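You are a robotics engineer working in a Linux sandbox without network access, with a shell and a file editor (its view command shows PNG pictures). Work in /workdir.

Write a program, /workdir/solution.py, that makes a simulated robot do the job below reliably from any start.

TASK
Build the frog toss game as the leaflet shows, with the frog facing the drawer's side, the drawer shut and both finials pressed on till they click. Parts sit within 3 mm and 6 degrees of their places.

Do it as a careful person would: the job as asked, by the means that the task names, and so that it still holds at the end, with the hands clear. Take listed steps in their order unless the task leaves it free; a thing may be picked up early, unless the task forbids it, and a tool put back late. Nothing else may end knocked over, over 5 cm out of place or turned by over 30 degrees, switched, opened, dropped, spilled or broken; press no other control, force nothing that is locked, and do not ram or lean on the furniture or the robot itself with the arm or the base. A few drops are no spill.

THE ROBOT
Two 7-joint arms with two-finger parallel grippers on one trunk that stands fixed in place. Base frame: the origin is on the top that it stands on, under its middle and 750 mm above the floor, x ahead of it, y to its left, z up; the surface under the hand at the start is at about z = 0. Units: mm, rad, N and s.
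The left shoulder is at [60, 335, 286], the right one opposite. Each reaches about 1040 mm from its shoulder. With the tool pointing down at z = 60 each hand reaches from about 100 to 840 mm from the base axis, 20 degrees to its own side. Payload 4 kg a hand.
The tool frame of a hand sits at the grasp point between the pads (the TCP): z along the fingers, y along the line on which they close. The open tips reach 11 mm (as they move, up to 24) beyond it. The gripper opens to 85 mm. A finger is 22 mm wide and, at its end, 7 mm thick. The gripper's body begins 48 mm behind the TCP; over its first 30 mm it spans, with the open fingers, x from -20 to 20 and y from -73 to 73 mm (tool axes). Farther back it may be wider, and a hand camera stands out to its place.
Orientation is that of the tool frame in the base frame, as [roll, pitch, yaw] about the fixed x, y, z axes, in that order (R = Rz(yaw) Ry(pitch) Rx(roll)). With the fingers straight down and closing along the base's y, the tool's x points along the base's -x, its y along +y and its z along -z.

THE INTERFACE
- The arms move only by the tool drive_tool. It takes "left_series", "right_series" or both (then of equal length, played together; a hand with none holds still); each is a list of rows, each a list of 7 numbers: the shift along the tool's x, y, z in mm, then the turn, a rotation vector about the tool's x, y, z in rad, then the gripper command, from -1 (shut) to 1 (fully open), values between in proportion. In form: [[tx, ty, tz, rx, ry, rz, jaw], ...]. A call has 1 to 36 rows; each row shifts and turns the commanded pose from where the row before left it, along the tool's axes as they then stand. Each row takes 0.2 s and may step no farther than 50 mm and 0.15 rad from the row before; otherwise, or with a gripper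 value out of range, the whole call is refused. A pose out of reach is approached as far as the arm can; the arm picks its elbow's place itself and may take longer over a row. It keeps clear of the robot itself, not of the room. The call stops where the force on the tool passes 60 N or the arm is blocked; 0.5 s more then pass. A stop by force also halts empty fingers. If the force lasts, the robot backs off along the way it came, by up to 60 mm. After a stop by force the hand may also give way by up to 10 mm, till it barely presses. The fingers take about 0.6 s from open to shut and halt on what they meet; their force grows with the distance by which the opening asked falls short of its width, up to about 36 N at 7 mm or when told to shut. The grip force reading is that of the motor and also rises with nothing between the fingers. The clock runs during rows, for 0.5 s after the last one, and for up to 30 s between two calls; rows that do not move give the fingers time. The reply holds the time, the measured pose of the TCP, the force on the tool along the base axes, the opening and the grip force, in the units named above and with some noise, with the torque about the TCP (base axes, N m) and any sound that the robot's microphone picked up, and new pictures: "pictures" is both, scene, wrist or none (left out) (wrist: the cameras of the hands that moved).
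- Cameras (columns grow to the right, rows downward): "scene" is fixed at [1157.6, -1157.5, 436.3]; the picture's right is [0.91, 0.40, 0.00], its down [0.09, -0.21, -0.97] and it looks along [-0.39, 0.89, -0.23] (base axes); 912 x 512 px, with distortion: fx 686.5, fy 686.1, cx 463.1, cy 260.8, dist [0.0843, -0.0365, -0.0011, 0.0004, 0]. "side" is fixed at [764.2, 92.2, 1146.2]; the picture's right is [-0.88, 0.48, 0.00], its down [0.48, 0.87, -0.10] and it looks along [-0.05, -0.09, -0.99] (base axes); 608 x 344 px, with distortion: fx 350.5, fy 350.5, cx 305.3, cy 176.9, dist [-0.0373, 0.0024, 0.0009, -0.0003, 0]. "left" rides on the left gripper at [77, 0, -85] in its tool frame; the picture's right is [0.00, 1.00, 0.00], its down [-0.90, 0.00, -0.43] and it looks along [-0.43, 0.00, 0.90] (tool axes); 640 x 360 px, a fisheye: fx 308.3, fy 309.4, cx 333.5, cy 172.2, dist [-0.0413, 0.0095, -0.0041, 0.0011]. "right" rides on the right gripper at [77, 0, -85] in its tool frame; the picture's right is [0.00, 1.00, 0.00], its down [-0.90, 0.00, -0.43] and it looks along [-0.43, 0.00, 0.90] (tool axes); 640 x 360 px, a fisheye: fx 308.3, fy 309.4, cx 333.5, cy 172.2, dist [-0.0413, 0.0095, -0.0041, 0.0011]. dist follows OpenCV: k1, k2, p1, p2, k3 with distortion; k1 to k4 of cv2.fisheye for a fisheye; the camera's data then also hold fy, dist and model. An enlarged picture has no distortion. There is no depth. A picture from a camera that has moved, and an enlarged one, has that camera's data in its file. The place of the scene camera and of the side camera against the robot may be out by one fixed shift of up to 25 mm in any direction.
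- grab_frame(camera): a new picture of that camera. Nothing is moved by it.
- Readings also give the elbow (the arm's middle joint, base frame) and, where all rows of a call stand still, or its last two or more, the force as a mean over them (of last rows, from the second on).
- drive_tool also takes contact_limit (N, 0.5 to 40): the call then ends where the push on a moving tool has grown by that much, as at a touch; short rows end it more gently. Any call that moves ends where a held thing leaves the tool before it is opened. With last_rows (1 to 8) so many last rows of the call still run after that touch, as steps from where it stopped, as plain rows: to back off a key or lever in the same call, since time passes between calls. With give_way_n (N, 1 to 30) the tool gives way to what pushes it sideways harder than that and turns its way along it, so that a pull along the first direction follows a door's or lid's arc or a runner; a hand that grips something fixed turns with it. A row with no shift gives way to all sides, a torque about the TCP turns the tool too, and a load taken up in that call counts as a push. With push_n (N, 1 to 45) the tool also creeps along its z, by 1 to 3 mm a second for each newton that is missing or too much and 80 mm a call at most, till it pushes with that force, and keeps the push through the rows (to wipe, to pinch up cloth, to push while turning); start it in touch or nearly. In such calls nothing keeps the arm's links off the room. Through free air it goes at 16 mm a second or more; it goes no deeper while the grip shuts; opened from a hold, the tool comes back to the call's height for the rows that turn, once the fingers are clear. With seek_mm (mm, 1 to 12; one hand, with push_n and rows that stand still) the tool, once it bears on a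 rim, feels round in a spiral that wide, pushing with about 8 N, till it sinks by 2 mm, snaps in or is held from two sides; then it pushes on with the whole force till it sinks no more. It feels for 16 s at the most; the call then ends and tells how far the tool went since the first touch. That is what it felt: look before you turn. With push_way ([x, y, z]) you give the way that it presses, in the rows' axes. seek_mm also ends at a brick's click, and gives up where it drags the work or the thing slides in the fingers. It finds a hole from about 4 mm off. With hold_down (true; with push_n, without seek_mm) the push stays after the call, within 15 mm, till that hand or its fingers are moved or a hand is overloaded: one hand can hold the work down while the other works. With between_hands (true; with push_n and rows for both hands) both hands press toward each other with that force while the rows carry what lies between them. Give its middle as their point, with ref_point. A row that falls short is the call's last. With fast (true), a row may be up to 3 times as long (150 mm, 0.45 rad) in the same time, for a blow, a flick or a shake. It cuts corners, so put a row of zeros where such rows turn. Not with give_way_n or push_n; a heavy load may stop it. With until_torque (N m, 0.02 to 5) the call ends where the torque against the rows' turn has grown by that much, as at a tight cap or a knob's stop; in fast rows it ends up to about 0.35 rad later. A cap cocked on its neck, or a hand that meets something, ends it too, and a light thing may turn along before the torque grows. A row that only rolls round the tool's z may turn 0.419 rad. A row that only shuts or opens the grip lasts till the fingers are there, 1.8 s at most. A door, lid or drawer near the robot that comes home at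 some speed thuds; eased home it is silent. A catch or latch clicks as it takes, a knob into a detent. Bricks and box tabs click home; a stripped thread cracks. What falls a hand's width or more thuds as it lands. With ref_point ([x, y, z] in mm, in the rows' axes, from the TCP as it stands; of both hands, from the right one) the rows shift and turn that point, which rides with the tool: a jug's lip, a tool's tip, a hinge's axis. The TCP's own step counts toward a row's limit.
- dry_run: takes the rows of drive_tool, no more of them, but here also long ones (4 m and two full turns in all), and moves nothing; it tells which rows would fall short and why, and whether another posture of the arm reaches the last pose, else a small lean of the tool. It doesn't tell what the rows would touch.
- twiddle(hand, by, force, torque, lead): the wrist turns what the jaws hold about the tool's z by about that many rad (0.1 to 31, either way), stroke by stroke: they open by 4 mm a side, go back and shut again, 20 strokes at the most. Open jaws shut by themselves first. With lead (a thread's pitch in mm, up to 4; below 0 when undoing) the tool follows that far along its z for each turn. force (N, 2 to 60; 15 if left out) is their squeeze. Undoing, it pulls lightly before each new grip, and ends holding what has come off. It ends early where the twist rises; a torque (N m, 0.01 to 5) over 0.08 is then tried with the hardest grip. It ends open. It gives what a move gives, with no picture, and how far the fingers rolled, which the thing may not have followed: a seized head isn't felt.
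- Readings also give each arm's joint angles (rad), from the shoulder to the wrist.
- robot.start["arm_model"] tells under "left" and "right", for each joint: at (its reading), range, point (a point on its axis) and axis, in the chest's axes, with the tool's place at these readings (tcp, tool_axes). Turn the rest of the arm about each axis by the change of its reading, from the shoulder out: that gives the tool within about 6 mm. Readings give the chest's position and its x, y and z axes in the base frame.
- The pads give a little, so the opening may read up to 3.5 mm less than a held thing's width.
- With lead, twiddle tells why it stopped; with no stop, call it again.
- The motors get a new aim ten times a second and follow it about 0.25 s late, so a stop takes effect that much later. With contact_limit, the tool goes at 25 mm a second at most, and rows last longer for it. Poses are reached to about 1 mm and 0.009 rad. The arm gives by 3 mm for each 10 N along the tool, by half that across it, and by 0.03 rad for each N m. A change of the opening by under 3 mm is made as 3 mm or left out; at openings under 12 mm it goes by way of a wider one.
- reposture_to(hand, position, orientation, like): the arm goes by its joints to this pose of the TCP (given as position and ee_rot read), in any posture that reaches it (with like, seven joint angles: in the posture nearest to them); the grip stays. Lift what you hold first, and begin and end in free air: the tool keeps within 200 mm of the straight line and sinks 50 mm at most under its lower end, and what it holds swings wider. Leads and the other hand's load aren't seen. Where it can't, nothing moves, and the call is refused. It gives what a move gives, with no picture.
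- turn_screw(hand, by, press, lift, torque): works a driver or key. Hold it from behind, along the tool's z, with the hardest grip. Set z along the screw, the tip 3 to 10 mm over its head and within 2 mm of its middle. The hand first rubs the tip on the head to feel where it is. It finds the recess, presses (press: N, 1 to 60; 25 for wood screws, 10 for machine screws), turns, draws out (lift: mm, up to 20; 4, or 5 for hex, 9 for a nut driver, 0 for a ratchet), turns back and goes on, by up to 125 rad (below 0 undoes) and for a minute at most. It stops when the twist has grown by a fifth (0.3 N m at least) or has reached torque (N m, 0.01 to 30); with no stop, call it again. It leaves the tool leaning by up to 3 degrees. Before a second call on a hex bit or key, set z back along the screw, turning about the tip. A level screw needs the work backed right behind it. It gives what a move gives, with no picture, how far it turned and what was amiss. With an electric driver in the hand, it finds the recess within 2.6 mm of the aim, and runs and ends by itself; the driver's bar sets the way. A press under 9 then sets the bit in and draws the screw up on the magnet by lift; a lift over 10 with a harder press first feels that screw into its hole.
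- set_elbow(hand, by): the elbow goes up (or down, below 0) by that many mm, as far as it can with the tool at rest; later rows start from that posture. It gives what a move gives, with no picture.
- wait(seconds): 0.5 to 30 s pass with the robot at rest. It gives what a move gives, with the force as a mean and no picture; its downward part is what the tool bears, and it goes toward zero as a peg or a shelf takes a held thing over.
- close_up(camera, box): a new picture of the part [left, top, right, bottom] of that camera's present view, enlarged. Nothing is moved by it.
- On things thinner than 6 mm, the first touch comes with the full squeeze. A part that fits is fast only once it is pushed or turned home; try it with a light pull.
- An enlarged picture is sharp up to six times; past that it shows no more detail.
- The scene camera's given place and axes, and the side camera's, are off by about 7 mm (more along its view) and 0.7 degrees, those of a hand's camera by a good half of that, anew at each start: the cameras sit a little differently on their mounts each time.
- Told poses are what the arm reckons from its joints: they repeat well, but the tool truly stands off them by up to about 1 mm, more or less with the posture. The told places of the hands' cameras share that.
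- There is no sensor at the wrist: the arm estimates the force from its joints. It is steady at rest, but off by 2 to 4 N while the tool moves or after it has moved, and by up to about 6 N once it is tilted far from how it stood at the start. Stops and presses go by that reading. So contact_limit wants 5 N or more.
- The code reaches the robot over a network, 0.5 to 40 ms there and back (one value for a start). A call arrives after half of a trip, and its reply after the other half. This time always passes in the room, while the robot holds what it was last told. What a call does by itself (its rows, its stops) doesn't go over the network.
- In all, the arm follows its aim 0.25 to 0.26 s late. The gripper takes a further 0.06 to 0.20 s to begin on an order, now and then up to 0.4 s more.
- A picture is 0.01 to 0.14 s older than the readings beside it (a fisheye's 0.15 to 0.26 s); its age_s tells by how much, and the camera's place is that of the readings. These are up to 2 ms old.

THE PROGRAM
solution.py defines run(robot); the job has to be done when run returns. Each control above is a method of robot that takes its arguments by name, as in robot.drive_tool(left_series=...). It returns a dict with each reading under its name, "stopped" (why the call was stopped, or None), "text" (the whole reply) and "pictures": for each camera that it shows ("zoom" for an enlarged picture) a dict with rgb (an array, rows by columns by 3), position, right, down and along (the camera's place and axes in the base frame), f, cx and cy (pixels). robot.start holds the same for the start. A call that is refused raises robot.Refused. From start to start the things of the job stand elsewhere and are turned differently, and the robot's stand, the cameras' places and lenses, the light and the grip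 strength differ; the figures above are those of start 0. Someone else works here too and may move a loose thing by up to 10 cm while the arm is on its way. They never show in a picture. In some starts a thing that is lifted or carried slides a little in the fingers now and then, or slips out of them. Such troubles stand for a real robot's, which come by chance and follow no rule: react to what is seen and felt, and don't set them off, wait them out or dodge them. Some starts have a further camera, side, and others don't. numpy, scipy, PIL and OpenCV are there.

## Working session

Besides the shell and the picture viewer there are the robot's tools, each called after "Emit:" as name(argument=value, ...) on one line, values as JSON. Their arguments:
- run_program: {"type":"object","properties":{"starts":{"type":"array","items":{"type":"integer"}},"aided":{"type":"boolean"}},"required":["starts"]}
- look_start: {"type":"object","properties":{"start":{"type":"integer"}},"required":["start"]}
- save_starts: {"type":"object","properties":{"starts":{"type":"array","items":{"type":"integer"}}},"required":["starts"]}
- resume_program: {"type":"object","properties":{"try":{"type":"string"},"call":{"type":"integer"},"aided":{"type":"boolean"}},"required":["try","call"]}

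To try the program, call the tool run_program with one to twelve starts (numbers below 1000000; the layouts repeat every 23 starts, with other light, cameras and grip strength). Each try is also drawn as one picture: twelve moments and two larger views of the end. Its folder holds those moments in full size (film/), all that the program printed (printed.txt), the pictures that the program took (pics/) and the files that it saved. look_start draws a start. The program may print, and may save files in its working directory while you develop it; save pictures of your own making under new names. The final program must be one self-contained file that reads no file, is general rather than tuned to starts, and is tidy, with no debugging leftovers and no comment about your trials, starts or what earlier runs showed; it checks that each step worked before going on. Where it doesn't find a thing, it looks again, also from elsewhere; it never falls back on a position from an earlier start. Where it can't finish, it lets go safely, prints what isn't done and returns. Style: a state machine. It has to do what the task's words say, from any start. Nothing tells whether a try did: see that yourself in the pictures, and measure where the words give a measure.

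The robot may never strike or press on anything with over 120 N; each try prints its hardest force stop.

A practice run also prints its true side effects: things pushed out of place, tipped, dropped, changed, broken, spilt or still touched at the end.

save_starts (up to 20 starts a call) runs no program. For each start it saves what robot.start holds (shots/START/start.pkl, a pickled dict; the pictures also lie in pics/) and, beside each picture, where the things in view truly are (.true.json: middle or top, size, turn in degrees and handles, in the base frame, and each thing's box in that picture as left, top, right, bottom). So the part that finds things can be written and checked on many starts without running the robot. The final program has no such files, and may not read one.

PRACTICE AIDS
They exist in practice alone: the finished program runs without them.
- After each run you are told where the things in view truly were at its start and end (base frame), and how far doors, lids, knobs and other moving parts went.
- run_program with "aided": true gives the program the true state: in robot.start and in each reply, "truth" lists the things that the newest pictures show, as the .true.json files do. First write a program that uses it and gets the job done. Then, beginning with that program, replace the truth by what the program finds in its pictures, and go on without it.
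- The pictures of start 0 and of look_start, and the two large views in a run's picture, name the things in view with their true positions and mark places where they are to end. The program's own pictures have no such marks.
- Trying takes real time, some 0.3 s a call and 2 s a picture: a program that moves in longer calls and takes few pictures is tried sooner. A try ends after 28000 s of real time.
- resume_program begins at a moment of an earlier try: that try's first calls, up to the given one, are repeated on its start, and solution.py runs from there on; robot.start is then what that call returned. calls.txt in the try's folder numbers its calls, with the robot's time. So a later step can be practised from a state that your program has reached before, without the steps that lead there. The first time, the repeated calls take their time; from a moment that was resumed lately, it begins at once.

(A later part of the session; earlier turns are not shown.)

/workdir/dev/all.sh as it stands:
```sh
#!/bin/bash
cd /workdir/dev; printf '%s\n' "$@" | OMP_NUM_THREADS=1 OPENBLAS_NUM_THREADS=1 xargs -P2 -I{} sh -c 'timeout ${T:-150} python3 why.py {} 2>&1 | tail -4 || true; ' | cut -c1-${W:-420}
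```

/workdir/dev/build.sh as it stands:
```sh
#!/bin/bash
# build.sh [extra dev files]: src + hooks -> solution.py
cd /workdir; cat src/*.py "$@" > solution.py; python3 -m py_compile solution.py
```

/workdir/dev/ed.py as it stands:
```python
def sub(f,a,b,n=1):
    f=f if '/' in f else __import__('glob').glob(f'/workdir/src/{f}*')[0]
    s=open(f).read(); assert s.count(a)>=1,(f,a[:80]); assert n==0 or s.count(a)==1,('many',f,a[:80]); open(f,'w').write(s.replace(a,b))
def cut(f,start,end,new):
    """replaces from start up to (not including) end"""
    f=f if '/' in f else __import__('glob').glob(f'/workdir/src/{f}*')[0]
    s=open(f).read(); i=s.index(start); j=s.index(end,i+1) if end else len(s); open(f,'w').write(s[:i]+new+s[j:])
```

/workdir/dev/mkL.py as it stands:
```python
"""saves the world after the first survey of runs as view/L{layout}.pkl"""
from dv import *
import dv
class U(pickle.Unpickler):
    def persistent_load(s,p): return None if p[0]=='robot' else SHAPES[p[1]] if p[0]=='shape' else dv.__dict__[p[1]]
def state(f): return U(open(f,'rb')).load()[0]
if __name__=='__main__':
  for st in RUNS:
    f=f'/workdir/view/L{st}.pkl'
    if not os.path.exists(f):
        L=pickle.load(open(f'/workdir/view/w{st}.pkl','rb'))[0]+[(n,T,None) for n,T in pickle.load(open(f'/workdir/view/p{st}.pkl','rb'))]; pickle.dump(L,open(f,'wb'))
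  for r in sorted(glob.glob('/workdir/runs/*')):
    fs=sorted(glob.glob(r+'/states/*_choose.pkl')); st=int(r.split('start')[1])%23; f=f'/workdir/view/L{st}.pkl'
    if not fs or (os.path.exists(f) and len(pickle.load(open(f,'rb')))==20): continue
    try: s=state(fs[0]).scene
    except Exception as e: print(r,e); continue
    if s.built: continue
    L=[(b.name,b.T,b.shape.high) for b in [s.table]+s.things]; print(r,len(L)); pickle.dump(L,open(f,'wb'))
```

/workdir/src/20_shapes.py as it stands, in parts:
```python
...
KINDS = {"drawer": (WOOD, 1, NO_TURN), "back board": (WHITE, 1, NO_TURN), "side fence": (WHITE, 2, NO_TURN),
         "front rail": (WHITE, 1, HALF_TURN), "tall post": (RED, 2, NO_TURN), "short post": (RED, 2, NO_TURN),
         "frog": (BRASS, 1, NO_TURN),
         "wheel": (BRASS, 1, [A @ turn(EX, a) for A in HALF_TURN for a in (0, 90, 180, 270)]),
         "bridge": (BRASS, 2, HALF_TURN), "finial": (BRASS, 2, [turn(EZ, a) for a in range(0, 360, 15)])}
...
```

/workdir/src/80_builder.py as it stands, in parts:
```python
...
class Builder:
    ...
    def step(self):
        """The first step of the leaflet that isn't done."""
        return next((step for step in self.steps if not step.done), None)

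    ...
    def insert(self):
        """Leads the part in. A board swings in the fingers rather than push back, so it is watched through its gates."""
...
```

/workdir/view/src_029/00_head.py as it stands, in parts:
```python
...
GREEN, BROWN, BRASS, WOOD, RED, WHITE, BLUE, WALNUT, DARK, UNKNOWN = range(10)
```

```bash
cd /workdir && grep -n "KINDS\[" src/*.py | cut -c1-190; sed -n 285,365p src/80_builder.py
```

```text
src/20_shapes.py:165:        self.turns = [A @ turn(EX, a) for A in HALF_TURN for a in range(0, 360, 10)] if name == "wheel" else KINDS[name][2]
src/20_shapes.py:174:        if KINDS[self.name][0] == WHITE:     # the grooves hide a board's ends, and hold it lengthwise
src/35_finding.py:216:    painted = Shape([s for s in shape.solids if s.colour == KINDS[name][0]], 2.0).marks
src/35_finding.py:223:    return min((apart(A @ middle, B @ S @ middle) for S in KINDS[name][2]), key=lambda d: d[1])
src/35_finding.py:233:    if KINDS[name][0] == RED or name in ("back board", "front rail"):
src/35_finding.py:301:        centre, turns = points.mean(0), even_turns(max(900 // len(KINDS[name][2]), 80))
src/35_finding.py:343:    board = KINDS[name][0] == WHITE
src/60_grasps.py:309:            if room(arm.side, T @ grasps.tools[k], grasps.widths[k], bodies)[1] < (3 if KINDS[part.name][0] == WHITE else 1):
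src/60_grasps.py:338:    top = hits[hits[:, 2] > hits[:, 2].max() - (15 if KINDS[part.name][0] == WHITE else 4)]
src/70_scene.py:46:        return KINDS[name][1] - sum(part.name == name for part in self.things)
src/70_scene.py:254:        held = [(part, [joint, inv(wood_tray.T) @ part.T]) for part in self.loose if KINDS[part.name][0] in (RED, WHITE)]
src/70_scene.py:268:            if share < (0.45 if KINDS[part.name][0] in (WHITE, WOOD) else 0.6):
src/80_builder.py:79:        return min((self.seat(self.step) @ symmetry for symmetry in KINDS[part.name][2]), key=lambda T: apart(T, part.T)[1])
src/80_builder.py:173:            elif KINDS[part.name][0] == WHITE:
src/80_builder.py:244:        if reached and KINDS[part.name][0] == WHITE and plan.width > BOARD:
src/80_builder.py:473:        board, going = KINDS[step.name][0] == WHITE, True

        def trial(slip, reaches, handicap=0.05, **options):
            joint.T, joint.rest = slip @ before, slip @ rest
            return fit(views, [(part, chain)], [joint], scene.scenery, reaches, **options)[0] - handicap, joint.T, joint.rest

        results = [trial(np.eye(4), (3, 1.5, 1), 0)]
        if results[0][0] < (WELL_SEEN if len(views) > 1 else SEEN):
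            likely = sorted(slips(arm, before[:3, 3]), key=lambda slip: -trial(slip, (5, 2.5), most=60)[0])
            results += [trial(slip, (5, 2.5, 1.5, 1)) for slip in likely[:4]]
        _, joint.T, joint.rest = max(results, key=lambda result: result[0])
        shares = scene.measure(views, (3, 1.5, 1, 1), [(part, chain)], [joint])
        part.T = chain_pose(chain)[0]
        arm.grip = inv(arm.T) @ part.T
        log("grip", part.name, len(views), np.array([r[0] for r in results]), np.array(list(shares.values())[:2]), apply(arm.grip, self.plan.point) - apply(inv(self.plan.tool), self.plan.point), np.degrees(rotvec(arm.grip @ self.plan.tool)), "w", arm.width)  # dev
        snap("grip", views, [part, scene.cabinet] + list(scene.built), scene.scenery)  # dev
        return shares

    def measure_entry(self):
        """Measures the held part against its place."""
        way = self.way(self.step)
        gap = (self.tool_before_entry(0) - self.arm.T)[:3, 3] @ way
        return self.measure_grip((18 + max(gap, 0)) * way)

    def dropped(self):
        """Looks for a part that has slipped out of the fingers: it may have fallen back, or into its place."""
        scene, arm, part = self.scene, self.arm, self.plan.part
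        arm.load, self.last_seen = None, part.middle
        arm.set_opening(self.plan.opening)
        trouble = f"the {part.name} slipped out of the fingers"
        if part is scene.cabinet:
            part.T = shift(*part.T[:2, 3]) @ turn(EZ, heading(part.T))
            return self.after(trouble, self.find_cabinet)
        for T in (self.origin, self.plan.target):
            if np.linalg.norm((T - part.T)[:2, 3]) < 20:
                part.T = T
                return self.after(trouble, self.look_again)
        scene.loose.remove(part)
        return self.after(trouble, self.search)

    def find_cabinet(self):
        """A free hand looks where the cabinet stands."""
        scene, self.plan.cabinet_checked = self.scene, True
        scene.look_for_cabinet(scene.other(self.arm) if self.arm.load else self.arm)
        return self.choose

    def hold_up(self):
        """Holds a board up for the other hand: to build it in, or failing that, to hand it back another way."""
        scene, giver, board = self.scene, self.arm, self.plan.part
        taker, (goals, came_from), space = scene.other(giver), self.goals(), scene.space(giver)
        scene.park(taker)
        for goals in (goals, ()):
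            poses = (T for T in presentations(giver, taker, goals, came_from)[::2] if space.clear(T, 40))
            for T in itertools.islice(poses, 6):
                if takeover_plan(taker, Body(board.shape, T @ giver.grip, board.name), T, giver.width, goals, space.bodies, came_from):
                    scene.go(giver, T)
                    return self.hand_over
        self.plan.failures += 2
        return self.after(f"the {board.name} can't be handed over", self.check_grip)

    def hand_over(self):
        """The other hand looks at the board that is held up, and takes it by its faces."""
        scene, giver, board, release = self.scene, self.arm, self.plan.part, self.plan.release
        taker, (goals, came_from), others = scene.other(giver), self.goals(), [b for b in scene.obstacles if b is not board]
        scene.travel(taker, scene.find_vantage(taker, board.middle + corners(9, 9, 9), [], lambda sights: 6 * np.abs(sights @ board.T[:3, 1]),
                                               (330, 400), (25, 40, 55)))
        self.measure_grip(np.zeros(3))
        plan = (takeover_plan(taker, board, giver.T, giver.width, goals, others, came_from)
                or takeover_plan(taker, board, giver.T, giver.width, (), others, came_from))
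        taker.opening = plan.opening if plan else OPEN
        legs = plan and scene.way(taker, board.T @ plan.tool @ shift(z=-STANDOFF - 25))
        log("hand over", plan and plan.final, legs and len(legs))  # dev
        scene.travel(taker, legs)
        if not legs or self.measure_grip(np.zeros(3))[board] < SEEN or not self.take(plan):
            self.plan.failures += 1
            return self.after(f"the other hand can't take the {board.name}", self.check_grip)
        giver.let_go(release)
        scene.park(giver)
        self.origin = resting(board.name, EZ, apply(self.origin, board.shape.middle) - 3 * EZ, heading(board.T))
        return self.regrasped(self.check_grip)

    def regrasped(self, state):
```

```bash
cd /workdir && cat src/20_shapes.py | sed -n 60,200p
```

```text
def wheel_shape():
    """Origin: at the middle of the axle, which runs along x."""
    axle = lathe([(1.5, -26), (2.5, -25), (2.5, 25), (1.5, 26)], DARK, turn(EY, 90), 12)
    return Shape([axle, box(13.5, 16, 1.3, BRASS), box(13.5, 1.3, 16, BRASS)], 1.0)


def bridge_shape():
    """Origin: midway between the soles of its legs."""
    solids = []
    for k in range(8):
        ring = [(r * np.cos(a), 12 + r * np.sin(a)) for r in (18.4, 25.5) for a in (k * np.pi / 8, (k + 1) * np.pi / 8)]
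        solids.append(Solid([(x, y, z) for x, z in ring for y in (-6, 6)], BRASS))
    for s in SIDES:
        solids += [box(span(s, 18.4, 25.5), 6, (0, 12), BRASS), peg(3, 4, -9, 0, (0.8, 1.5), BRASS, shift(21 * s))]
    return Shape(solids, 1.0)


def post_shape(height, pin):
    """Origin: at the middle of its shoulder; its grooves open toward +x and +y."""
    z = (0, height)
    solids = [box((-11, 5), (-11, 5), z, RED), box(11, (-11, -3.5), z, RED), box((-11, -3.5), 11, z, RED),
              box((3.5, 11), (3.5, 11), z, RED), peg(6, 6, -15, 0, (1.4, 2.5), WOOD)]
    if pin:
        solids.append(lathe([(3, height), (3, height + 7), (2, height + 8)], WOOD, sides=14))
    return Shape(solids, 1.2)


def board_shape(length, height, other_height):
    """Origin: at the middle of its lower edge; its height at the -x end comes first."""
    half = length / 2
    outline = ((-half, 3), (half, 3), (-half, height), (half, other_height))
    points = [(x, y, z) for x, z in outline for y in (-3, 3)]
    return Shape([Solid(np.vstack([points, corners(half - 1.5, 1.5, (0, 0))[::2]]), WHITE)], 2.0)


def finial_shape():
    """Origin: at the mouth of its bore."""
    return Shape([lathe([(10.6, 0), (10.6, 8), (9.6, 9)], BRASS), lathe([(3.2, -0.02), (3.2, 0.3)], DARK, sides=12),
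                  lathe([(10.4, 8), (12, 13), (11.1, 18), (7.5, 22), (3.5, 24)], BRASS)], 1.0)


def brass_tray_shape():
    """Origin: on the table under the paddle wheel's cradle."""
    solids = [box((-160, 100), (-115, 205), (0, TRAY), BROWN), box(17.8, 14.5, (TRAY, 20.5), WOOD, shift(50, -65))]
    solids += [lathe([(2.6, TRAY), (2.6, 14), (1.6, 15)], WOOD, shift(x), 10) for x in (-80, -135)]
    for x in (-14, -56, -94, -136):
        solids += [box(8.9, 9.9, (TRAY, 20), WOOD, shift(x, -65)), mouth(x, -65, 3.8, 4.8, 20)]
    for s in SIDES:
        solids.append(box(span(s, 14.8, 24.5), 9.4, (TRAY, 27.8), WOOD))
        solids += [box(span(s, 14.8, 24.5), span(t, 3.2, 9.4), (27, 31.5), WOOD) for t in SIDES]
    return Shape(solids, 2.0)


def wood_tray_shape():
    """Origin: on the table under the third of the posts' sockets."""
    solids = [box((-225, 95), (-35, 220), (0, TRAY), BROWN)]
    for x in (-125, -65, 0, 65):
        solids += [box(11.9, 11.9, (TRAY, 25), WOOD, shift(x)), mouth(x, 0, 6.8, 6.8, 25)]
    for k, x in enumerate((10, 10, -25, -25)):
        solids += [box(50, span(s, 3.5, 10.4), (TRAY, 19), WOOD, shift(x, 69 + 42 * k)) for s in SIDES]
    return Shape(solids, 2.0)


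def leaflet_shape():
    """Origin: at the middle of its front edge; it leans back toward +y."""
    sheet = [(x, y, z) for x in (-210.5, 210.5) for y, z in ((0, 3.5), (3, 3.5), (150, 266), (153, 266), (153, 264))]
    prop = [(x, y, z) for x in (-120, 120) for y, z in ((4, 3), (151, 264), (153, 264), (190, 3))]
    return Shape([box(210.5, (0, 193), (0, 3.5), WHITE), Solid(sheet, UNKNOWN), Solid(prop, WHITE)], 5.0)


SHAPES = {"cabinet": cabinet_shape(), "drawer": drawer_shape(), "frog": frog_shape(), "wheel": wheel_shape(),
          "bridge": bridge_shape(), "tall post": post_shape(110, True), "short post": post_shape(45, False),
          "back board": board_shape(221, 106, 106), "front rail": board_shape(221, 30, 30),
          "side fence": board_shape(151, 100, 40), "finial": finial_shape(),
          "brass tray": brass_tray_shape(), "wood tray": wood_tray_shape(), "leaflet": leaflet_shape()}

# The parts, the largest of each colour first: colour, number, and the turns that leave the shape as it is
NO_TURN, HALF_TURN = [np.eye(4)], [np.eye(4), turn(EZ, 180)]
KINDS = {"drawer": (WOOD, 1, NO_TURN), "back board": (WHITE, 1, NO_TURN), "side fence": (WHITE, 2, NO_TURN),
         "front rail": (WHITE, 1, HALF_TURN), "tall post": (RED, 2, NO_TURN), "short post": (RED, 2, NO_TURN),
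         "frog": (BRASS, 1, NO_TURN),
         "wheel": (BRASS, 1, [A @ turn(EX, a) for A in HALF_TURN for a in (0, 90, 180, 270)]),
         "bridge": (BRASS, 2, HALF_TURN), "finial": (BRASS, 2, [turn(EZ, a) for a in range(0, 360, 15)])}

# What the trays' holders are made for, in the trays' frames
HOLDERS = {"brass tray": [("wheel", shift(0, 0, 30.3) @ turn(EX, 15)), ("frog", shift(50, -65, 20.5))]
           + [("bridge", shift(x, -65, 20)) for x in (-35, -115)] + [("finial", shift(x, 0, TRAY)) for x in (-80, -135)],
           "wood tray": [("tall post", shift(x, 0, 25) @ turn(EZ, 90)) for x in (0, 65)]
           + [("short post", shift(x, 0, 25) @ turn(EZ, 90)) for x in (-125, -65)]
           + [("side fence", shift(10, y, TRAY)) for y in (69, 111)]
           + [("front rail", shift(-25, 153, TRAY)), ("back board", shift(-25, 195, TRAY) @ turn(EZ, 180))]}
SMALL_PARTS = ("short post", "frog", "bridge", "finial")

# How far a part may move once it is built in (mm, degrees), where that is more than a little
PLAY = {"wheel": ((0.8, 0.3, 0.3), (20, 0.4, 0.4)), "drawer": ((0.5, 3, 0.3), 0.4), "finial": ((0.4, 0.4, 1), (1, 1, 0.01)),
        "tall post": (0.3, (0.3, 0.3, 2)), "short post": (0.3, (0.3, 0.3, 2))}


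class Step:
    """One part's place on the cabinet (or on the part of an earlier step), how far the hand puts it in, and which way.
    The gates are the depths at which an end of the part enters."""

    def __init__(self, name, place, stroke, way=-EZ, base=None, gates=(0,)):
        self.name, self.place, self.stroke, self.way, self.base, self.gates = name, place, stroke, way, base, gates
        self.turns = [A @ turn(EX, a) for A in HALF_TURN for a in range(0, 360, 10)] if name == "wheel" else KINDS[name][2]
        self.part, self.setbacks, self.regrasps = None, 0, 0
        self.done = self.clicked = self.doubted = False

    def takes(self, part, goal):
        """Whether the part is at its goal, but for the push that a drawer or a finial still needs."""
        offset = apply(inv(goal), part.T[:3, 3])
        outward = -offset @ self.way
        offset += self.way * np.clip(outward, *{"drawer": (-60, 25), "finial": (0, 5)}.get(self.name, (0, 0)))
        if KINDS[self.name][0] == WHITE:     # the grooves hide a board's ends, and hold it lengthwise
            offset[0] -= np.clip(offset[0], -5, 5)
        degrees = misfit(self.name, part.T, goal)[1]
        if self.name in ("wheel", "finial"):
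            axis = 0 if self.name == "wheel" else 2
            degrees = min(angle(part.T[:3, axis], s * goal[:3, axis]) for s in (SIDES if axis == 0 else (1,)))
        return np.linalg.norm(offset) < 2.6 and degrees < (9 if self.name == "finial" else 5)


def leaflet_steps():
    steps = [Step("drawer", shift(0, -94.3, SILL), 152 - DRAWER_LEFT_OUT, EY), Step("frog", shift(0, 36, DECK), 10),
             Step("wheel", shift(0, -40, 88), 11)]
    steps += [Step("bridge", shift(64 * s, -36, DECK), 9) for s in SIDES]
    steps += [Step(name, shift(x, y, DECK) @ turn(EZ, degrees), 15) for name, x, y, degrees in (
        ("tall post", -116, 81, -90), ("tall post", 116, 81, 180), ("short post", -116, -81, 0), ("short post", 116, -81, 90))]
    steps += [Step("back board", shift(0, 81, DECK), 110), Step("front rail", shift(0, -81, DECK), 45)]
    steps += [Step("side fence", shift(116 * s, 0, DECK) @ turn(EZ, -90), 110, gates=(0, 65)) for s in SIDES]
    return steps + [Step("finial", shift(z=110), 8, base=step) for step in steps if step.name == "tall post"]


def leading_corners(name):
    """Points just outside the end of a part that goes in first."""
    shape = SHAPES[name]
    if name == "drawer":
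        return corners(100, (152, 152), (10, 40))
    lowest = shape.vertices[shape.vertices[:, 2] < shape.low[2] + 3]
    return corners(*np.abs(lowest[:, :2]).max(0), (shape.low[2], shape.low[2] + 10))
```

```bash
cd /workdir && python3 - <<'E'
import sys; sys.path.insert(0,'dev')
from ed import *
sub('20','SMALL_PARTS = (','BOARDS = ("back board", "side fence", "front rail")\nSMALL_PARTS = (')
sub('20','if KINDS[self.name][0] == WHITE:','if self.name in BOARDS:')
sub('35','board = KINDS[name][0] == WHITE','board = name in BOARDS')
sub('60','(3 if KINDS[part.name][0] == WHITE else 1)','(3 if part.name in BOARDS else 1)')
sub('60','(15 if KINDS[part.name][0] == WHITE else 4)','(15 if part.name in BOARDS else 4)')
sub('80','elif KINDS[part.name][0] == WHITE:','elif part.name in BOARDS:')
sub('80','if reached and KINDS[part.name][0] == WHITE and','if reached and part.name in BOARDS and')
sub('80','board, going = KINDS[step.name][0] == WHITE, True','board, going = step.name in BOARDS, True')
E
dev/build.sh dev/hook.py; time T=280 dev/all.sh 1 15 7 12 0 2
```

```text
== 15: cab [431. -53.],15 -> [410. -90.],140 rows 3170 dry 74 cpu 25 rests [] nowatch 0 []
      The game is built. x1 | raise x2
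== 1: cab [457. -10.],148 -> [440. -10.],-10 rows 3238 dry 76 cpu 41 rests ['short post'] nowatch 0 []
      The game is built. x1 | raise x5
== 12: cab [422.  62.],2 -> [410.  10.],80 rows 1127 dry 30 cpu 7 rests [] nowatch 0 []
      tall post: it wasn't found x3 | Not done: tall post, tall post, short post, short post, back board, front rail, side fence, side fence, finial, finial x1
== 7: cab [538.  14.],-22 -> [470.  30.],-10 rows 2973 dry 73 cpu 38 rests [] nowatch 0 ['plan_step/finial 14s']
      The game is built. x1
== 0: cab [557.  53.],105 -> [490.  70.],-10 rows 3051 dry 77 cpu 33 rests [] nowatch 0 []
      The game is built. x1 | hand gap -0.8 tall post in insert finial x1
== 2: cab [461.  22.],10 -> [450.  10.],-20 rows 3024 dry 73 cpu 35 rests [] nowatch 0 []
      The game is built. x1 | raise x3
real	1m40.021s
user	2m57.185s
sys	0m2.281s
```

```bash
cd /workdir && sed -n 150,350p src/35_finding.py
```

```text
def coloured_space(backdrops, points, colour, bodies, trust):
    """For points in space: how well the views agree that something of this colour is there (0 to 1).
    A match in front of something that looks alike counts only by the share trust."""
    alive, support, objection = np.arange(len(points)), np.zeros(len(points)), np.zeros(len(points))
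    for backdrop in backdrops:
        seen, match, doubtful = backdrop.evidence(points[alive], colour, trust > 0)
        weight = seen * (1.0 if backdrop.view.lens.model == "fisheye" else 3.0)
        support[alive] += weight * np.where(doubtful, trust * match, ramp(match, 0.3, 1))
        objection[alive] += weight * ramp(match, 0.45, 0.1)
        alive = alive[objection[alive] < 2.5]
    alive = alive[gaps(spheres_at(points[alive]), bodies, 2, table=False) > 0.5]
    score = np.zeros(len(points))
    score[alive] = support[alive] / (support[alive] + 3 * objection[alive] + 0.6)
    return score


def lattice(low, high, spacing):
    return np.stack(np.meshgrid(*[np.arange(a, b, spacing) for a, b in zip(low, high)], indexing="ij"), -1)


class Lump:
    """Something of one colour whose kind and pose aren't known yet."""

    def __init__(self, points, colour):
        self.points, self.colour = points, colour
        self.middle = (points.min(0) + points.max(0)) / 2
        self.size = np.linalg.norm(np.ptp(points, axis=0)) + 6
        low, high = points.min(0) - 4, points.max(0) + 4
        self.body = Body(Shape([box(*zip(low * [1, 1, 0], high), UNKNOWN)], 1e3), np.eye(4), "lump")

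    def belongs_to(self, part):
        return np.mean(part.shape.clearance(apply(inv(part.T), self.points)) < 9) > 0.8


def find_lumps(backdrops, colour, bodies, table, low, high, spacing=4.0):
    """Lumps of a colour over the table within a box, the largest first."""
    points = lattice(low, high, spacing)
    over = within(table, points, -10)
    filled = np.zeros(over.shape, bool)
    filled[over] = coloured_space(backdrops, points[over], colour, bodies, 0.0) > 0.6
    labels, _ = ndimage.label(ndimage.binary_dilation(filled), np.ones((3, 3, 3)))
    groups = [points[where][filled[where] & (labels[where] == k + 1)] for k, where in enumerate(ndimage.find_objects(labels))]
    groups.sort(key=len, reverse=True)
    return [Lump(group, colour) for group in groups if len(group) * spacing ** 3 > (12000 if colour == WHITE else 900)]


def even_turns(count):
    """Rotations spread evenly over all there are."""
    s = np.arange(count) + 0.5
    r, q, a, b = np.sqrt(s / count), np.sqrt(1 - s / count), 2 * np.pi * s / 2 ** 0.5, 2 * np.pi * s / 1.533751168755
    return Rotation.from_quat(np.c_[r * np.sin(a), r * np.cos(a), q * np.sin(b), q * np.cos(b)]).as_matrix()


def scattered(points, count, apart_by=0.0):
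    """Some of the points, each as far as can be from those before it."""
    chosen, distance = [0], np.linalg.norm(points - points[0], axis=1)
    while len(chosen) < count and distance.max() > apart_by:
        chosen.append(distance.argmax())
        distance = np.minimum(distance, np.linalg.norm(points - points[chosen[-1]], axis=1))
    return points[chosen]


@functools.lru_cache(maxsize=None)
def skin(name):
    """Points on the part's surface where it has its main colour."""
    shape = SHAPES[name]
    painted = Shape([s for s in shape.solids if s.colour == KINDS[name][0]], 2.0).marks
    return scattered(painted[shape.clearance(painted) > -0.3], 60)


def misfit(name, A, B):
    """How far two poses of a part are apart (mm, degrees), given that some turns don't change it."""
    middle = shift(*SHAPES[name].middle)
    return min((apart(A @ middle, B @ S @ middle) for S in KINDS[name][2]), key=lambda d: d[1])


def spins(part):
    """The poses that a part may have without having left its place."""
    return [part.T @ turn(EX, a) for a in range(-40, 50, 10)] if part.name == "wheel" else [part.T]


def lookalikes(name, T):
    """The poses in which a part has much the same outline as in this one."""
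    if KINDS[name][0] == RED or name in ("back board", "front rail"):
        return [T, T @ shift(z=SHAPES[name].solids[0].high[2]) @ turn(EX, 180)]
    return [T]


def letters_shown(views, T, others):
    """How much red the views show on the back board at T, where its letters should reach up to."""
    points, red = apply(T, lattice((-57, -3, 66), (58, 4, 74), 3.0).reshape(-1, 3)), 0.0
    for view in views:
        to, pixels = points - view.T[:3, 3], view.project(points)
        depth = cast(view.T[:3, 3], unit(to), [Body(SHAPES["back board"], T)] + others + view.robot_parts)[0]
        red += matches(view.sample(pixels), RED) @ ((np.abs(depth - np.linalg.norm(to, axis=1)) < 1.5) & view.lens.inside(pixels))
    return red


def grooves_shown(views, post, others):
    """For each of a post's faces (+x, +y, -x, -y): how clearly the views show a groove (over 0) or none (under 0)."""
    face, votes = lattice((11, -7, 5), (12, 8, post.shape.solids[0].high[2] - 4), 1.0)[0, :, ::4], np.zeros(4)
    for view, k in itertools.product(views, range(4)):
        T, eye = post.T @ turn(EZ, 90 * k), view.T[:3, 3]
        points = apply(T, face)
        to, pixels = points[[0, -1]] - eye, view.project(points)
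        depth = cast(eye, unit(to).reshape(-1, 3), [post] + others + view.robot_parts)[0].reshape(2, -1)
        shown = ((np.abs(depth - np.linalg.norm(to, axis=-1)) < 1.5) & (unit(to) @ T[:3, 0] < -0.3)).all(0)
        shown &= view.lens.inside(pixels).all(0) & (np.linalg.norm(pixels[0] - pixels[-1], axis=-1) > 10)
        if shown.any():
            light = view.sample(pixels[:, shown]).sum(-1) + 30
            uneven = np.median(np.ptp(light, axis=0) / light.max(0))
            votes[k] += np.clip((uneven - 0.24) / 0.16, -1, 1) * min(shown.sum() / 6, 1)
    return votes


def spin_scores(views, part, others):
    """How well the views bear out a part's pose and, for a post, the three further quarter turns about its axis."""
    if "post" not in part.name:
        return np.array([9.0, 0, 0, 0])
    votes = grooves_shown(views, part, others)
    log("grooves", votes)  # dev
    return votes + np.roll(votes, -1)


def respun(views, part, others):
    """A part's pose, turned so that a post's grooves and the back board's letters lie where the views show them."""
    if part.name == "back board":
        poses = lookalikes(part.name, part.T)
        return poses[letters_shown(views, poses[1], others) > 2 * letters_shown(views, poses[0], others) + 5]
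    return part.T @ turn(EZ, 90 * np.argmax(spin_scores(views, part, others) + (0.6, 0, 0, 0)))


class Hull:
    """The space round a lump that its colour may fill, as far as the views can tell."""

    def __init__(self, lump, views, bodies):
        self.spacing = max(1.6, lump.size / 70)
        self.low = np.maximum(lump.points.min(0) - 22, (-1e4, -1e4, -3))
        points = lattice(self.low, lump.points.max(0) + 22, self.spacing)
        backdrops = [Backdrop(view, bodies) for view in views]
        score = coloured_space(backdrops, points.reshape(-1, 3), lump.colour, bodies, 0.35)
        self.filled = score.reshape(points.shape[:3]) > 0.45
        self.filled |= ndimage.binary_closing(self.filled, iterations=2)
        distance = ndimage.distance_transform_edt(~self.filled) * self.spacing
        self.distance = ndimage.gaussian_filter(distance, 0.8)
        self.slope = np.stack(np.gradient(self.distance, self.spacing), -1)
        self.seeds = scattered(np.vstack([lump.points.mean(0), lump.points]), 12, 17)

    def poses(self, name, count):
        """The poses in which the part fits in best."""
        points = skin(name)
        centre, turns = points.mean(0), even_turns(max(900 // len(KINDS[name][2]), 80))
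        R, p = np.tile(turns, (len(self.seeds), 1, 1)), np.repeat(self.seeds, len(turns), axis=0)
        for keep in (1e5, 1e5, 2500, 2500, 1200, 600, 600, 400, 400, 400, 400, 400):
            arms = (points - centre) @ R.transpose(0, 2, 1)
            exact = (arms + p[:, None] - self.low) / self.spacing
            cell = np.clip(np.rint(exact), 0, np.array(self.filled.shape) - 1).astype(int)
            index = tuple(np.moveaxis(cell, -1, 0))
            slope = self.slope[index]
            out = np.maximum(self.distance[index] + (slope * (exact - cell)).sum(-1) * self.spacing, 0)
            best = np.argsort((out ** 2).mean(1))[:int(keep)]
            R, p, out, J = R[best], p[best], out[best], np.concatenate([slope[best], np.cross(arms[best], slope[best])], -1)
            damping = np.diag([0.5] * 3 + [0.5 * SHAPES[name].radius ** 2] * 3)
            step = np.linalg.solve(J.transpose(0, 2, 1) @ J + damping, -J.transpose(0, 2, 1) @ out[..., None])[..., 0]
            R, p = Rotation.from_rotvec(step[:, 3:]).as_matrix() @ R, p + step[:, :3]
        costs, looks = np.sqrt((out ** 2).mean(1)), []
        for k in np.flatnonzero(costs < min(1.5 * costs[0] + 0.5, 2.5)):
            look = (points - centre) @ R[k].T + p[k]
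            if all(SHAPES[name].clearance(apply(inv(other), look)).max() > 0.16 * SHAPES[name].radius for other in looks):
                looks += lookalikes(name, pose(R[k], p[k] - R[k] @ centre))
            if len(looks) >= count:
                break
        return looks


def poses_in_plane(lump, name, count):
    """The poses of a board that lies in the plane of a lump and covers the most of it."""
    shape, points = SHAPES[name], scattered(lump.points, 80)
    along, _, across = np.linalg.svd(points - points.mean(0), full_matrices=False)[2]
    plane = pose(np.c_[along, across, np.cross(along, across)], points.mean(0))
    poses = [plane @ flip @ turn(EY, degrees) @ shift(*offset - shape.middle) for flip in HALF_TURN for degrees in range(0, 360, 15)
             for offset in lattice((-24, 0, -24), (25, 1, 25), 12.0).reshape(-1, 3)]
    poses = [T for T in poses if apply(T, shape.vertices)[:, 2].min() > -8]
    return sorted(poses, key=lambda T: np.clip(shape.clearance(apply(inv(T), points) * [1, 0, 1]), 0, 12).sum())[:count]


def good_fit(name, views):
    """The share of its edges by which a part is known. The frog's rounded shape is only roughly described."""
    return 0.72 - 0.08 * (name == "frog") - 0.08 * (len(views) > 3)


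def recognise(views, name, guesses, bodies):
    """The best fit of a part among several poses that are right to within a few mm."""
    board = name in BOARDS
    trials = [settle(views, name, [T], (10 if board else 4, 15), bodies, (12, 7) * board + (3.5, 2), most=90) for T in guesses]
    best = [body for body, _ in sorted(trials, key=lambda trial: -trial[1])[:3]]
    if board:
        best += [settle(views, name, lookalikes(name, best[0].T)[-1:], (3, 10), bodies, (3, 2))[0]]
    body, share = settle(views, name, [respun(views, body, bodies) for body in best], (3, 10), bodies, (2, 1.2, 1))
    outside = apply(body.T, skin(name)[skin(name)[:, 2] >= 0])
    return body, share * np.mean(gaps(spheres_at(outside), bodies, 1) > -2.5)
```

```bash
cd /workdir && cat dev/rv.py && cat src/70_scene.py
```

```text
"""real views of a run: rv('029_start47',1558,3) -> builder at the next choose, the last n zoom views up to that call"""
from mkL import *
import dv
dv.log=lambda *a:None
def rv(run,call,n):
    r=glob.glob(f'/workdir/runs/{run}*')[0]
    calls=[int(l.split()[0]) for l in open(r+'/calls.txt') if 'close_up' in l]
    pics=sorted(glob.glob(r+'/pics/*_zoom.png'),key=lambda f:int(os.path.basename(f).split('_')[0]))
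    ks=[k for k,c in enumerate(calls) if c<=call][-n:]
    f=[f for f in sorted(glob.glob(r+'/states/*_choose.pkl')) if int(os.path.basename(f)[:4])>=call][0]
    b=state(f); views=[]
    P=[load(pics[k]) for k in ks]
    arm=min(b.scene.arms,key=lambda a:np.linalg.norm((a.T@a.camera)[:3,3]-P[-1]['position']))
    for p in P:
        tool=told_pose(p)@inv(arm.camera); w=Joint(np.eye(4),.5,.06)
        v=View(p,[tool,w,arm.camera,arm.mount],[Body(gripper(30).seen_from_own_camera,tool)]); v.arm,v.tool,v.wobble=arm,tool,w; views.append(v)
    return b,views
CASES=[('029_start47',1119,5,'back board'),('029_start47',1438,5,'front rail'),('029_start47',1486,3,'front rail'),('029_start47',1518,3,'front rail'),('029_start47',1558,3,'front rail'),('029_start47',1585,3,'front rail'),('029_start47',1765,3,'side fence'),('029_start47',1784,3,'side fence'),
 ('029_start53',1101,3,'back board'),('029_start53',1179,3,'front rail'),('029_start53',1195,3,'front rail'),('029_start53',1243,3,'front rail'),('029_start53',1432,3,'side fence'),('029_start61',874,3,'back board'),('029_start61',968,3,'front rail'),('029_start61',1149,3,'side fence')]
def case(c):
    b,views=rv(*c[:3]); cand=[p for p in b.scene.loose if p.name==c[3]]
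    v=views[-1]; part=min(cand,key=lambda p:np.linalg.norm(v.project(p.middle)-v.lens.size/2))
    return b,views,part,[x for x in b.scene.scenery if x is not part]


# --------------------------------------------------------------------------------------
# The scene: what is known of the things, and the moving and looking that keep it up to date
# --------------------------------------------------------------------------------------

# Places of the left hand (x, y, z, heading); the right hand's are their mirror images
READY, PARKED = (420, 300, 390, 25), (450, 480, 340, 140)
SURVEY = ((340, 450, 385, 35), (590, 450, 360, 35), (540, 190, 365, 90), (560, 220, 365, 165), (430, 430, 385, 250))
MARGINS = (22, 9, 3)    # a hand that has to get somewhere keeps the first of these that it can
SAG = 24.0              # a carried part gets this much more room below it


class Setback(Exception):
    """Something didn't go as planned."""


def novelty(views, point):
    """Rates lines of sight by how much they differ from those of earlier views."""
    earlier = np.array([unit(point - view.T[:3, 3]) for view in views]).reshape(-1, 3)
    return lambda sights: np.degrees(np.arccos((sights @ earlier.T).max(1, initial=0.57).clip(max=1))) / 7


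class Scene:
    """The two arms and the things on the table."""

    def __init__(self, robot):
        self.robot, self.arms = robot, [Arm(robot, "left", 1), Arm(robot, "right", -1)]
        self.table = self.cabinet = None
        self.fixtures, self.loose, self.lumps = [], [], []
        self.built = {}     # the parts that are built in, each with a joint for its pose in the cabinet's frame

    @property
    def things(self):
        return ([self.cabinet] if self.cabinet else []) + list(self.built) + self.fixtures + self.loose

    @property
    def obstacles(self):
        return self.things + [lump.body for lump in self.lumps]

    @property
    def scenery(self):
        return ([self.table] if self.table else []) + self.things

    def missing(self, name):
        return KINDS[name][1] - sum(part.name == name for part in self.things)

    def build_in(self, part, T):
        self.loose.remove(part)
        self.built[part] = Joint(inv(self.cabinet.T) @ T, *PLAY.get(part.name, (0.3, 0.4)))

    def take_out(self, part):
        del self.built[part]
        self.loose.append(part)

    def other(self, arm):
        return self.arms[arm is self.arms[0]]

    # ---- moving ----

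    def space(self, arm, also=(), sag=0.0):
        return Space(arm, self.other(arm), self.obstacles + list(also), sag)

    def way(self, arm, goal):
        """The legs of a way with as much room as can be had, or None."""
        legs = self.space(arm, sag=SAG).route(goal, MARGINS[:2]) if arm.load else None
        return self.space(arm).route(goal, MARGINS) if legs is None else legs

    def travel(self, arm, legs):
        """Follows the legs. The elbow is raised wherever it would sink too low, also on a stroke from their end."""
        poses = [T for leg in legs for T in leg.steps()] + [legs[-1].B] * 2 if legs else []
        while poses:
            count = max(self.space(arm).elbow_room(poses + [poses[-1] @ shift(z=STANDOFF)]), 3)
            if not arm.follow(poses[:count]):
                raise Setback(f"the {arm.name} arm was stopped on its way: {arm.stopped}")
            if count <= len(poses):
                arm.raise_elbow()
            poses = poses[count:]
        arm.resettle()

    def go(self, arm, goal):
        """Takes a hand to a pose by a clear way; the other hand makes room if it has to."""
        self.untwist(arm)
        other = self.other(arm)
        crowded = np.linalg.norm(other.T[:2, 3] - goal[:2, 3]) < 260 and not other.load
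        legs = None if crowded else self.space(arm, sag=SAG).route(goal)
        for making_room in (other, arm, other):
            if legs is None:
                self.park(making_room)
                legs = self.way(arm, goal)
        if legs is None:
            raise Setback(f"the {arm.name} hand has no clear way")
        self.travel(arm, legs)

    def park(self, arm):
        self.travel(arm, self.way(arm, overhead(arm.side, *PARKED)))

    def untwist(self, arm):
        """A twisted arm goes up into free air and takes its usual posture."""
        if arm.twisted(arm.T):
            parked = overhead(arm.side, *PARKED)
            self.travel(arm, self.space(arm).route(parked) or self.space(arm).route(pose(arm.aim[:3, :3], parked[:3, 3]), MARGINS))
            if arm.T[2, 3] > PARKED[2] - 10:
                arm.reposture(parked)

    def get_ready(self):
        """Takes both hands up over the table, with the elbows raised."""
        for arm in sorted(self.arms, key=lambda arm: -arm.T[2, 3]):
            ready = overhead(arm.side, *READY)
            if self.cabinet:
                self.go(arm, ready)
            else:
                arm.straight(pose(arm.aim[:3, :3], ready[:3, 3]) if arm.twisted(ready) else ready, rest=2)
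            if arm.twisted(ready) or arm.joints[1] < 0:
                arm.reposture(ready)

    # ---- looking ----

    def view(self, arm, point=None, size=None, wobble=None):
        """A view from where the hand is: enlarged round a point, or all of it. None if the point is out of view."""
        picture = arm.zoom(point, size) if size else self.robot.grab_frame(camera=arm.name)["pictures"][arm.name]
        return picture and arm.view(picture, wobble, [self.other(arm)])

    def find_vantage(self, arm, points, hidden_by, worth, distances, elevations, also=()):
        """The legs of a way to where the hand's camera sees the points well, or None."""
        self.untwist(arm)
        space = self.space(arm, also)
        poses, sights, seconds = space.vantages(points.mean(0), distances, elevations)
        costs, best, least, shares, failures = seconds - worth(sights), None, np.inf, {}, 0
        for k in np.argsort(costs)[:900]:
            if costs[k] >= least - 0.5 or failures > 8:
                break
            eye = tuple(np.rint((poses[k] @ arm.camera)[:3, 3]))
            if eye not in shares:
                shares[eye] = space.seen_share(poses[k], points, hidden_by)
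            cost = costs[k] + 14 * max(0.9 - shares[eye], 0)
            if shares[eye] > 0.3 and cost < least - 0.5 and space.clear(poses[k], 25):
                legs = space.route(poses[k])
                failures += legs is None
                if legs is not None:
                    best, least = legs, cost
        return best

    def look_round(self, point, size, count, views=(), body=None, distances=(230, 290), elevations=(42, 55, 70), arms=None):
        """Adds to some views of a point till there are so many, each from another side."""
        hidden_by = [b for b in self.things if b is not body]
        views, hidden_by = list(views), hidden_by + [lump.body for lump in self.lumps if lump.body.shape.clearance(point[None])[0] > 12]
        for arm in arms or sorted(self.arms, key=lambda arm: (arm.load is not None, -arm.side * point[1])):
            if len(views) < count and np.linalg.norm(self.other(arm).T[:2, 3] - point[:2]) < 330:
                self.park(self.other(arm))
            while len(views) < count:
                legs = self.find_vantage(arm, point + corners(9, 9, 6), hidden_by, novelty(views, point), distances, elevations)
                self.travel(arm, legs)
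                view = legs is not None and self.view(arm, point, size)
                if not view:
                    break
                views.append(view)
        return views

    def overview(self):
        """Views of the whole table, taken by both hands at once."""
        self.get_ready()
        views = []
        for stop in SURVEY:
            ways = [self.space(arm).leg(arm.aim, overhead(arm.side, *stop)).steps() for arm in self.arms]
            ways = [way + [way[-1]] * (max(map(len, ways)) + 3 - len(way)) for way in ways]
            reply = self.robot.drive_tool(pictures="wrist", **{f"{arm.name}_series": arm.rows(way)
                                                               for arm, way in zip(self.arms, ways)})
            if not all([arm.arrived(reply, way) for arm, way in zip(self.arms, ways)]):
                raise Setback("an arm was stopped while it looked over the table")
            views += [arm.view(reply["pictures"][arm.name], None, [self.other(arm)]) for arm in self.arms]
        return views

    def measure(self, views, reaches, targets=(), joints=(), spreads=((2, 2, 0.1), (0.01, 0.01, 1)), **options):
        """Fits the cabinet with all that is built in, and further targets. Gives each body's share of edges found."""
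        base = Joint(self.cabinet.T, *spreads)
        targets = [*targets, (self.cabinet, [base])] + [(part, [base, seat]) for part, seat in self.built.items()]
        joints = [*joints, base, *self.built.values(), *{view.wobble: None for view in views}]
        shares = fit(views, targets, joints, self.scenery, reaches, **options)
        return {body: share for (body, _), share in zip(targets, shares)}

    # ---- finding ----

    def survey(self):
        """Looks over the table and finds all that it can."""
        views, first = self.overview(), not self.table
        self.lumps = []
        self.locate_cabinet(views)
        if first:
            self.table = find_table(top_view([Backdrop(view, [self.cabinet]) for view in views], GREEN, 0))
        self.locate_drawer(views)
        self.locate_fixtures(views)
        self.suppose_in_holders()
        if first:
            self.calibrate(views)
        self.confirm_parts(views, list(self.loose))
        self.locate_drawer(views)
        self.find_parts(views, np.array([150, -750, 2]), np.array([950, 750, 75]))

    def locate_cabinet(self, views):
        if self.cabinet and self.measure(views, (8, 4, 2), spreads=FLAT)[self.cabinet] > 0.55:
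            return
        cabinet, share = find_cabinet(views)
        log("cabinet", show(cabinet.T), round(share, 2))  # dev
        if share < 0.4:
            raise Setback("the cabinet wasn't found")
        self.cabinet = self.cabinet or cabinet
        self.cabinet.T = cabinet.T
        self.measure(views, (3, 2), spreads=FLAT)

    def look_for_cabinet(self, arm):
        views = self.look_round(apply(self.cabinet.T, (0, 0, DECK)), None, 3, (), self.cabinet, (300, 360), (50, 65), [arm])
        if not views:
            raise Setback("the cabinet can't be looked at")
        self.locate_cabinet(views)

    def locate_drawer(self, views):
        if self.missing("drawer") > 0:
            drawer, share = find_drawer(views, [Backdrop(view, self.things) for view in views], self.scenery)
            log("drawer", show(drawer.T), round(share, 2))  # dev
            self.loose += [drawer] * (share > 0.5)

    def locate_fixtures(self, views):
        """Finds the trays and the leaflet, unless they are where they were."""
        if self.fixtures and all(settle(views, b.name, [b.T], (0.1, 0.02), [other for other in self.scenery if other is not b], (2,))[1] > 0.4
                                 for b in self.fixtures):
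            return
        self.fixtures = []
        backdrops = [Backdrop(view, self.things) for view in views]
        green = bare_table(backdrops, self.table)
        for name in HOLDERS:
            tray, share = find_tray(views, backdrops, name, green, self.scenery)
            log(name, show(tray.T), round(share, 2))  # dev
            self.fixtures.append(tray)
        backdrops = [Backdrop(view, self.things) for view in views]
        self.fixtures.append(find_leaflet(views, backdrops, bare_table(backdrops, self.table), self.scenery)[0])

    def suppose_in_holders(self):
        """Large parts are looked for in their holders first."""
        self.loose += [part for name in KINDS if name not in SMALL_PARTS and self.missing(name) > 0 for part in self.in_holders(name)
                       if all(np.linalg.norm(part.middle - other.middle) > 25 for other in self.loose)]

    def in_holders(self, name):
        return [Body(SHAPES[name], tray.T @ T, name) for tray in self.fixtures
                for kind, T in HOLDERS.get(tray.name, ()) if kind == name]

    def calibrate(self, views):
        """Works out how the cameras sit on their mounts, from close views of the cabinet as well."""
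        point = apply(self.cabinet.T, (0, 0, DECK))
        for arm in self.arms:
            views = views + self.look_round(point, 330, 2, (), self.cabinet, (330,), (50, 65), [arm])
        trays = [(tray, [Joint(tray.T, *FLAT)]) for tray in self.fixtures if tray.name in HOLDERS]
        wood_tray, (joint,) = trays[-1]
        held = [(part, [joint, inv(wood_tray.T) @ part.T]) for part in self.loose if KINDS[part.name][0] in (RED, WHITE)]
        joints = [chain[0] for _, chain in trays] + [arm.mount for arm in self.arms]
        shares = self.measure(views, (3, 2), trays + held, joints, FLAT, most=100)
        for arm in self.arms:
            arm.mount.spread /= 50
            arm.mount.reset(arm.mount.T)
        log("calibrated", np.array(list(shares.values())), *[np.r_[arm.mount.T[:3, 3], np.degrees(rotvec(arm.mount.T))] for arm in self.arms])  # dev

    def confirm_parts(self, views, parts):
        """Forgets those of some loose parts that the views don't show where they are thought to be."""
        for part in parts:
            others = [body for body in self.scenery if body is not part]
            found, share = settle(views, part.name, spins(part), (1.5, 2), others, (3, 2))
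            log("confirm", part.name, np.array(apart(found.T, part.T)), round(share, 2))  # dev
            if share < (0.45 if KINDS[part.name][0] in (WHITE, WOOD) else 0.6):
                self.loose.remove(part)
            elif part.name not in SMALL_PARTS:
                part.T = found.T

    def wanted(self, colour):
        return [name for name, kind in KINDS.items() if kind[0] == colour and self.missing(name) > 0]

    def lumps_in(self, views, colours, low, high):
        backdrops = [Backdrop(view, self.scenery) for view in views]
        return [lump for colour in colours for lump in find_lumps(backdrops, colour, self.things, self.table, low, high)]

    def find_parts(self, views, low, high):
        """Finds the missing parts that lie within a box. What it can't make out stays an obstacle."""
        waiting = self.lumps_in(views, [colour for colour in (BRASS, RED, WHITE) if self.wanted(colour)], low, high)
        self.lumps = [lump for lump in self.lumps if ((lump.middle < low) | (lump.middle > high)).any()] + waiting
        log("lumps", [(l.colour, l.middle.round(), len(l.points)) for l in waiting])  # dev
        for _ in range(16):
            waiting = [lump for lump in waiting if self.wanted(lump.colour)]
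            if not waiting:
                break
            lump = max(waiting, key=lambda lump: (lump.colour, len(lump.points)))
            waiting.remove(lump)
            close = self.identify(lump, views)
            if close:
                rest = self.lumps_in(close + views, [lump.colour], lump.points.min(0) - 4, lump.points.max(0) + 5)
                self.lumps = [other for other in self.lumps if other is not lump and not other.belongs_to(self.loose[-1])] + rest
                waiting = [other for other in waiting + rest if other in self.lumps]
        self.lumps = [lump for lump in self.lumps if self.wanted(lump.colour)]

    def identify(self, lump, wide):
        """Looks at a lump till it knows a part in it. Gives the close views if it does."""
        views = []
        for count in (3, 5):
            views = self.look_round(lump.middle, max(130, lump.size + 45), count, views, lump.body)
            hull = Hull(lump, views + wide, self.scenery)
            for name in self.wanted(lump.colour) if len(views) > 1 else ():
                guesses = hull.poses(name, 10) + [part.T for part in self.in_holders(name)
                                                  if np.linalg.norm(part.middle - lump.middle) < 25]
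                guesses += poses_in_plane(lump, name, 40) if lump.colour == WHITE and count > 3 else []
                part, share = recognise(views, name, guesses, self.scenery) if guesses else (None, 0)
                log("identify", lump.middle.round(), len(views), name, len(guesses), round(share, 2), part and show(part.T))  # dev
                if share > good_fit(name, views) and (count > 3 or np.ptp(np.sort(spin_scores(views, part, self.scenery))[2:]) > 0.6):
                    snap("found", views[:2], [part], self.scenery)  # dev
                    self.loose.append(part)
                    return views
            if not hull.filled.any():
                break
        return None

    def search(self, point):
        """Looks for the missing parts round a point. What fell there may have knocked others over."""
        point = np.r_[point[:2], 30]
        views = self.look_round(point + 50 * EZ, None, 5, (), self.cabinet, (260, 330), (50, 62, 75))
        self.confirm_parts(views, [part for part in self.loose if np.abs(part.middle - point).max() < 140])
        self.locate_drawer(views)
        self.find_parts(views, point - (170, 170, 28), point + (170, 170, 110))

    def look_again(self, part, guesses=()):
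        """Looks where a part should be. Tells whether it is there; if not, it is forgotten."""
        views = self.look_round(part.middle, 2 * part.shape.radius + 70, 3, (), part)
        self.loose.remove(part)
        near = settle(views, part.name, [part.T], (6, 20), self.scenery, (9, 6))[0].T
        found, share = recognise(views, part.name, [near, *spins(part), *guesses], self.scenery)
        log("look again", part.name, round(share, 2), found and np.array(apart(found.T, part.T)))  # dev
        if share > (good_fit(part.name, views) if part.name in SMALL_PARTS else 0.55):
            part.T = found.T
            self.loose.append(part)
        return part in self.loose
```

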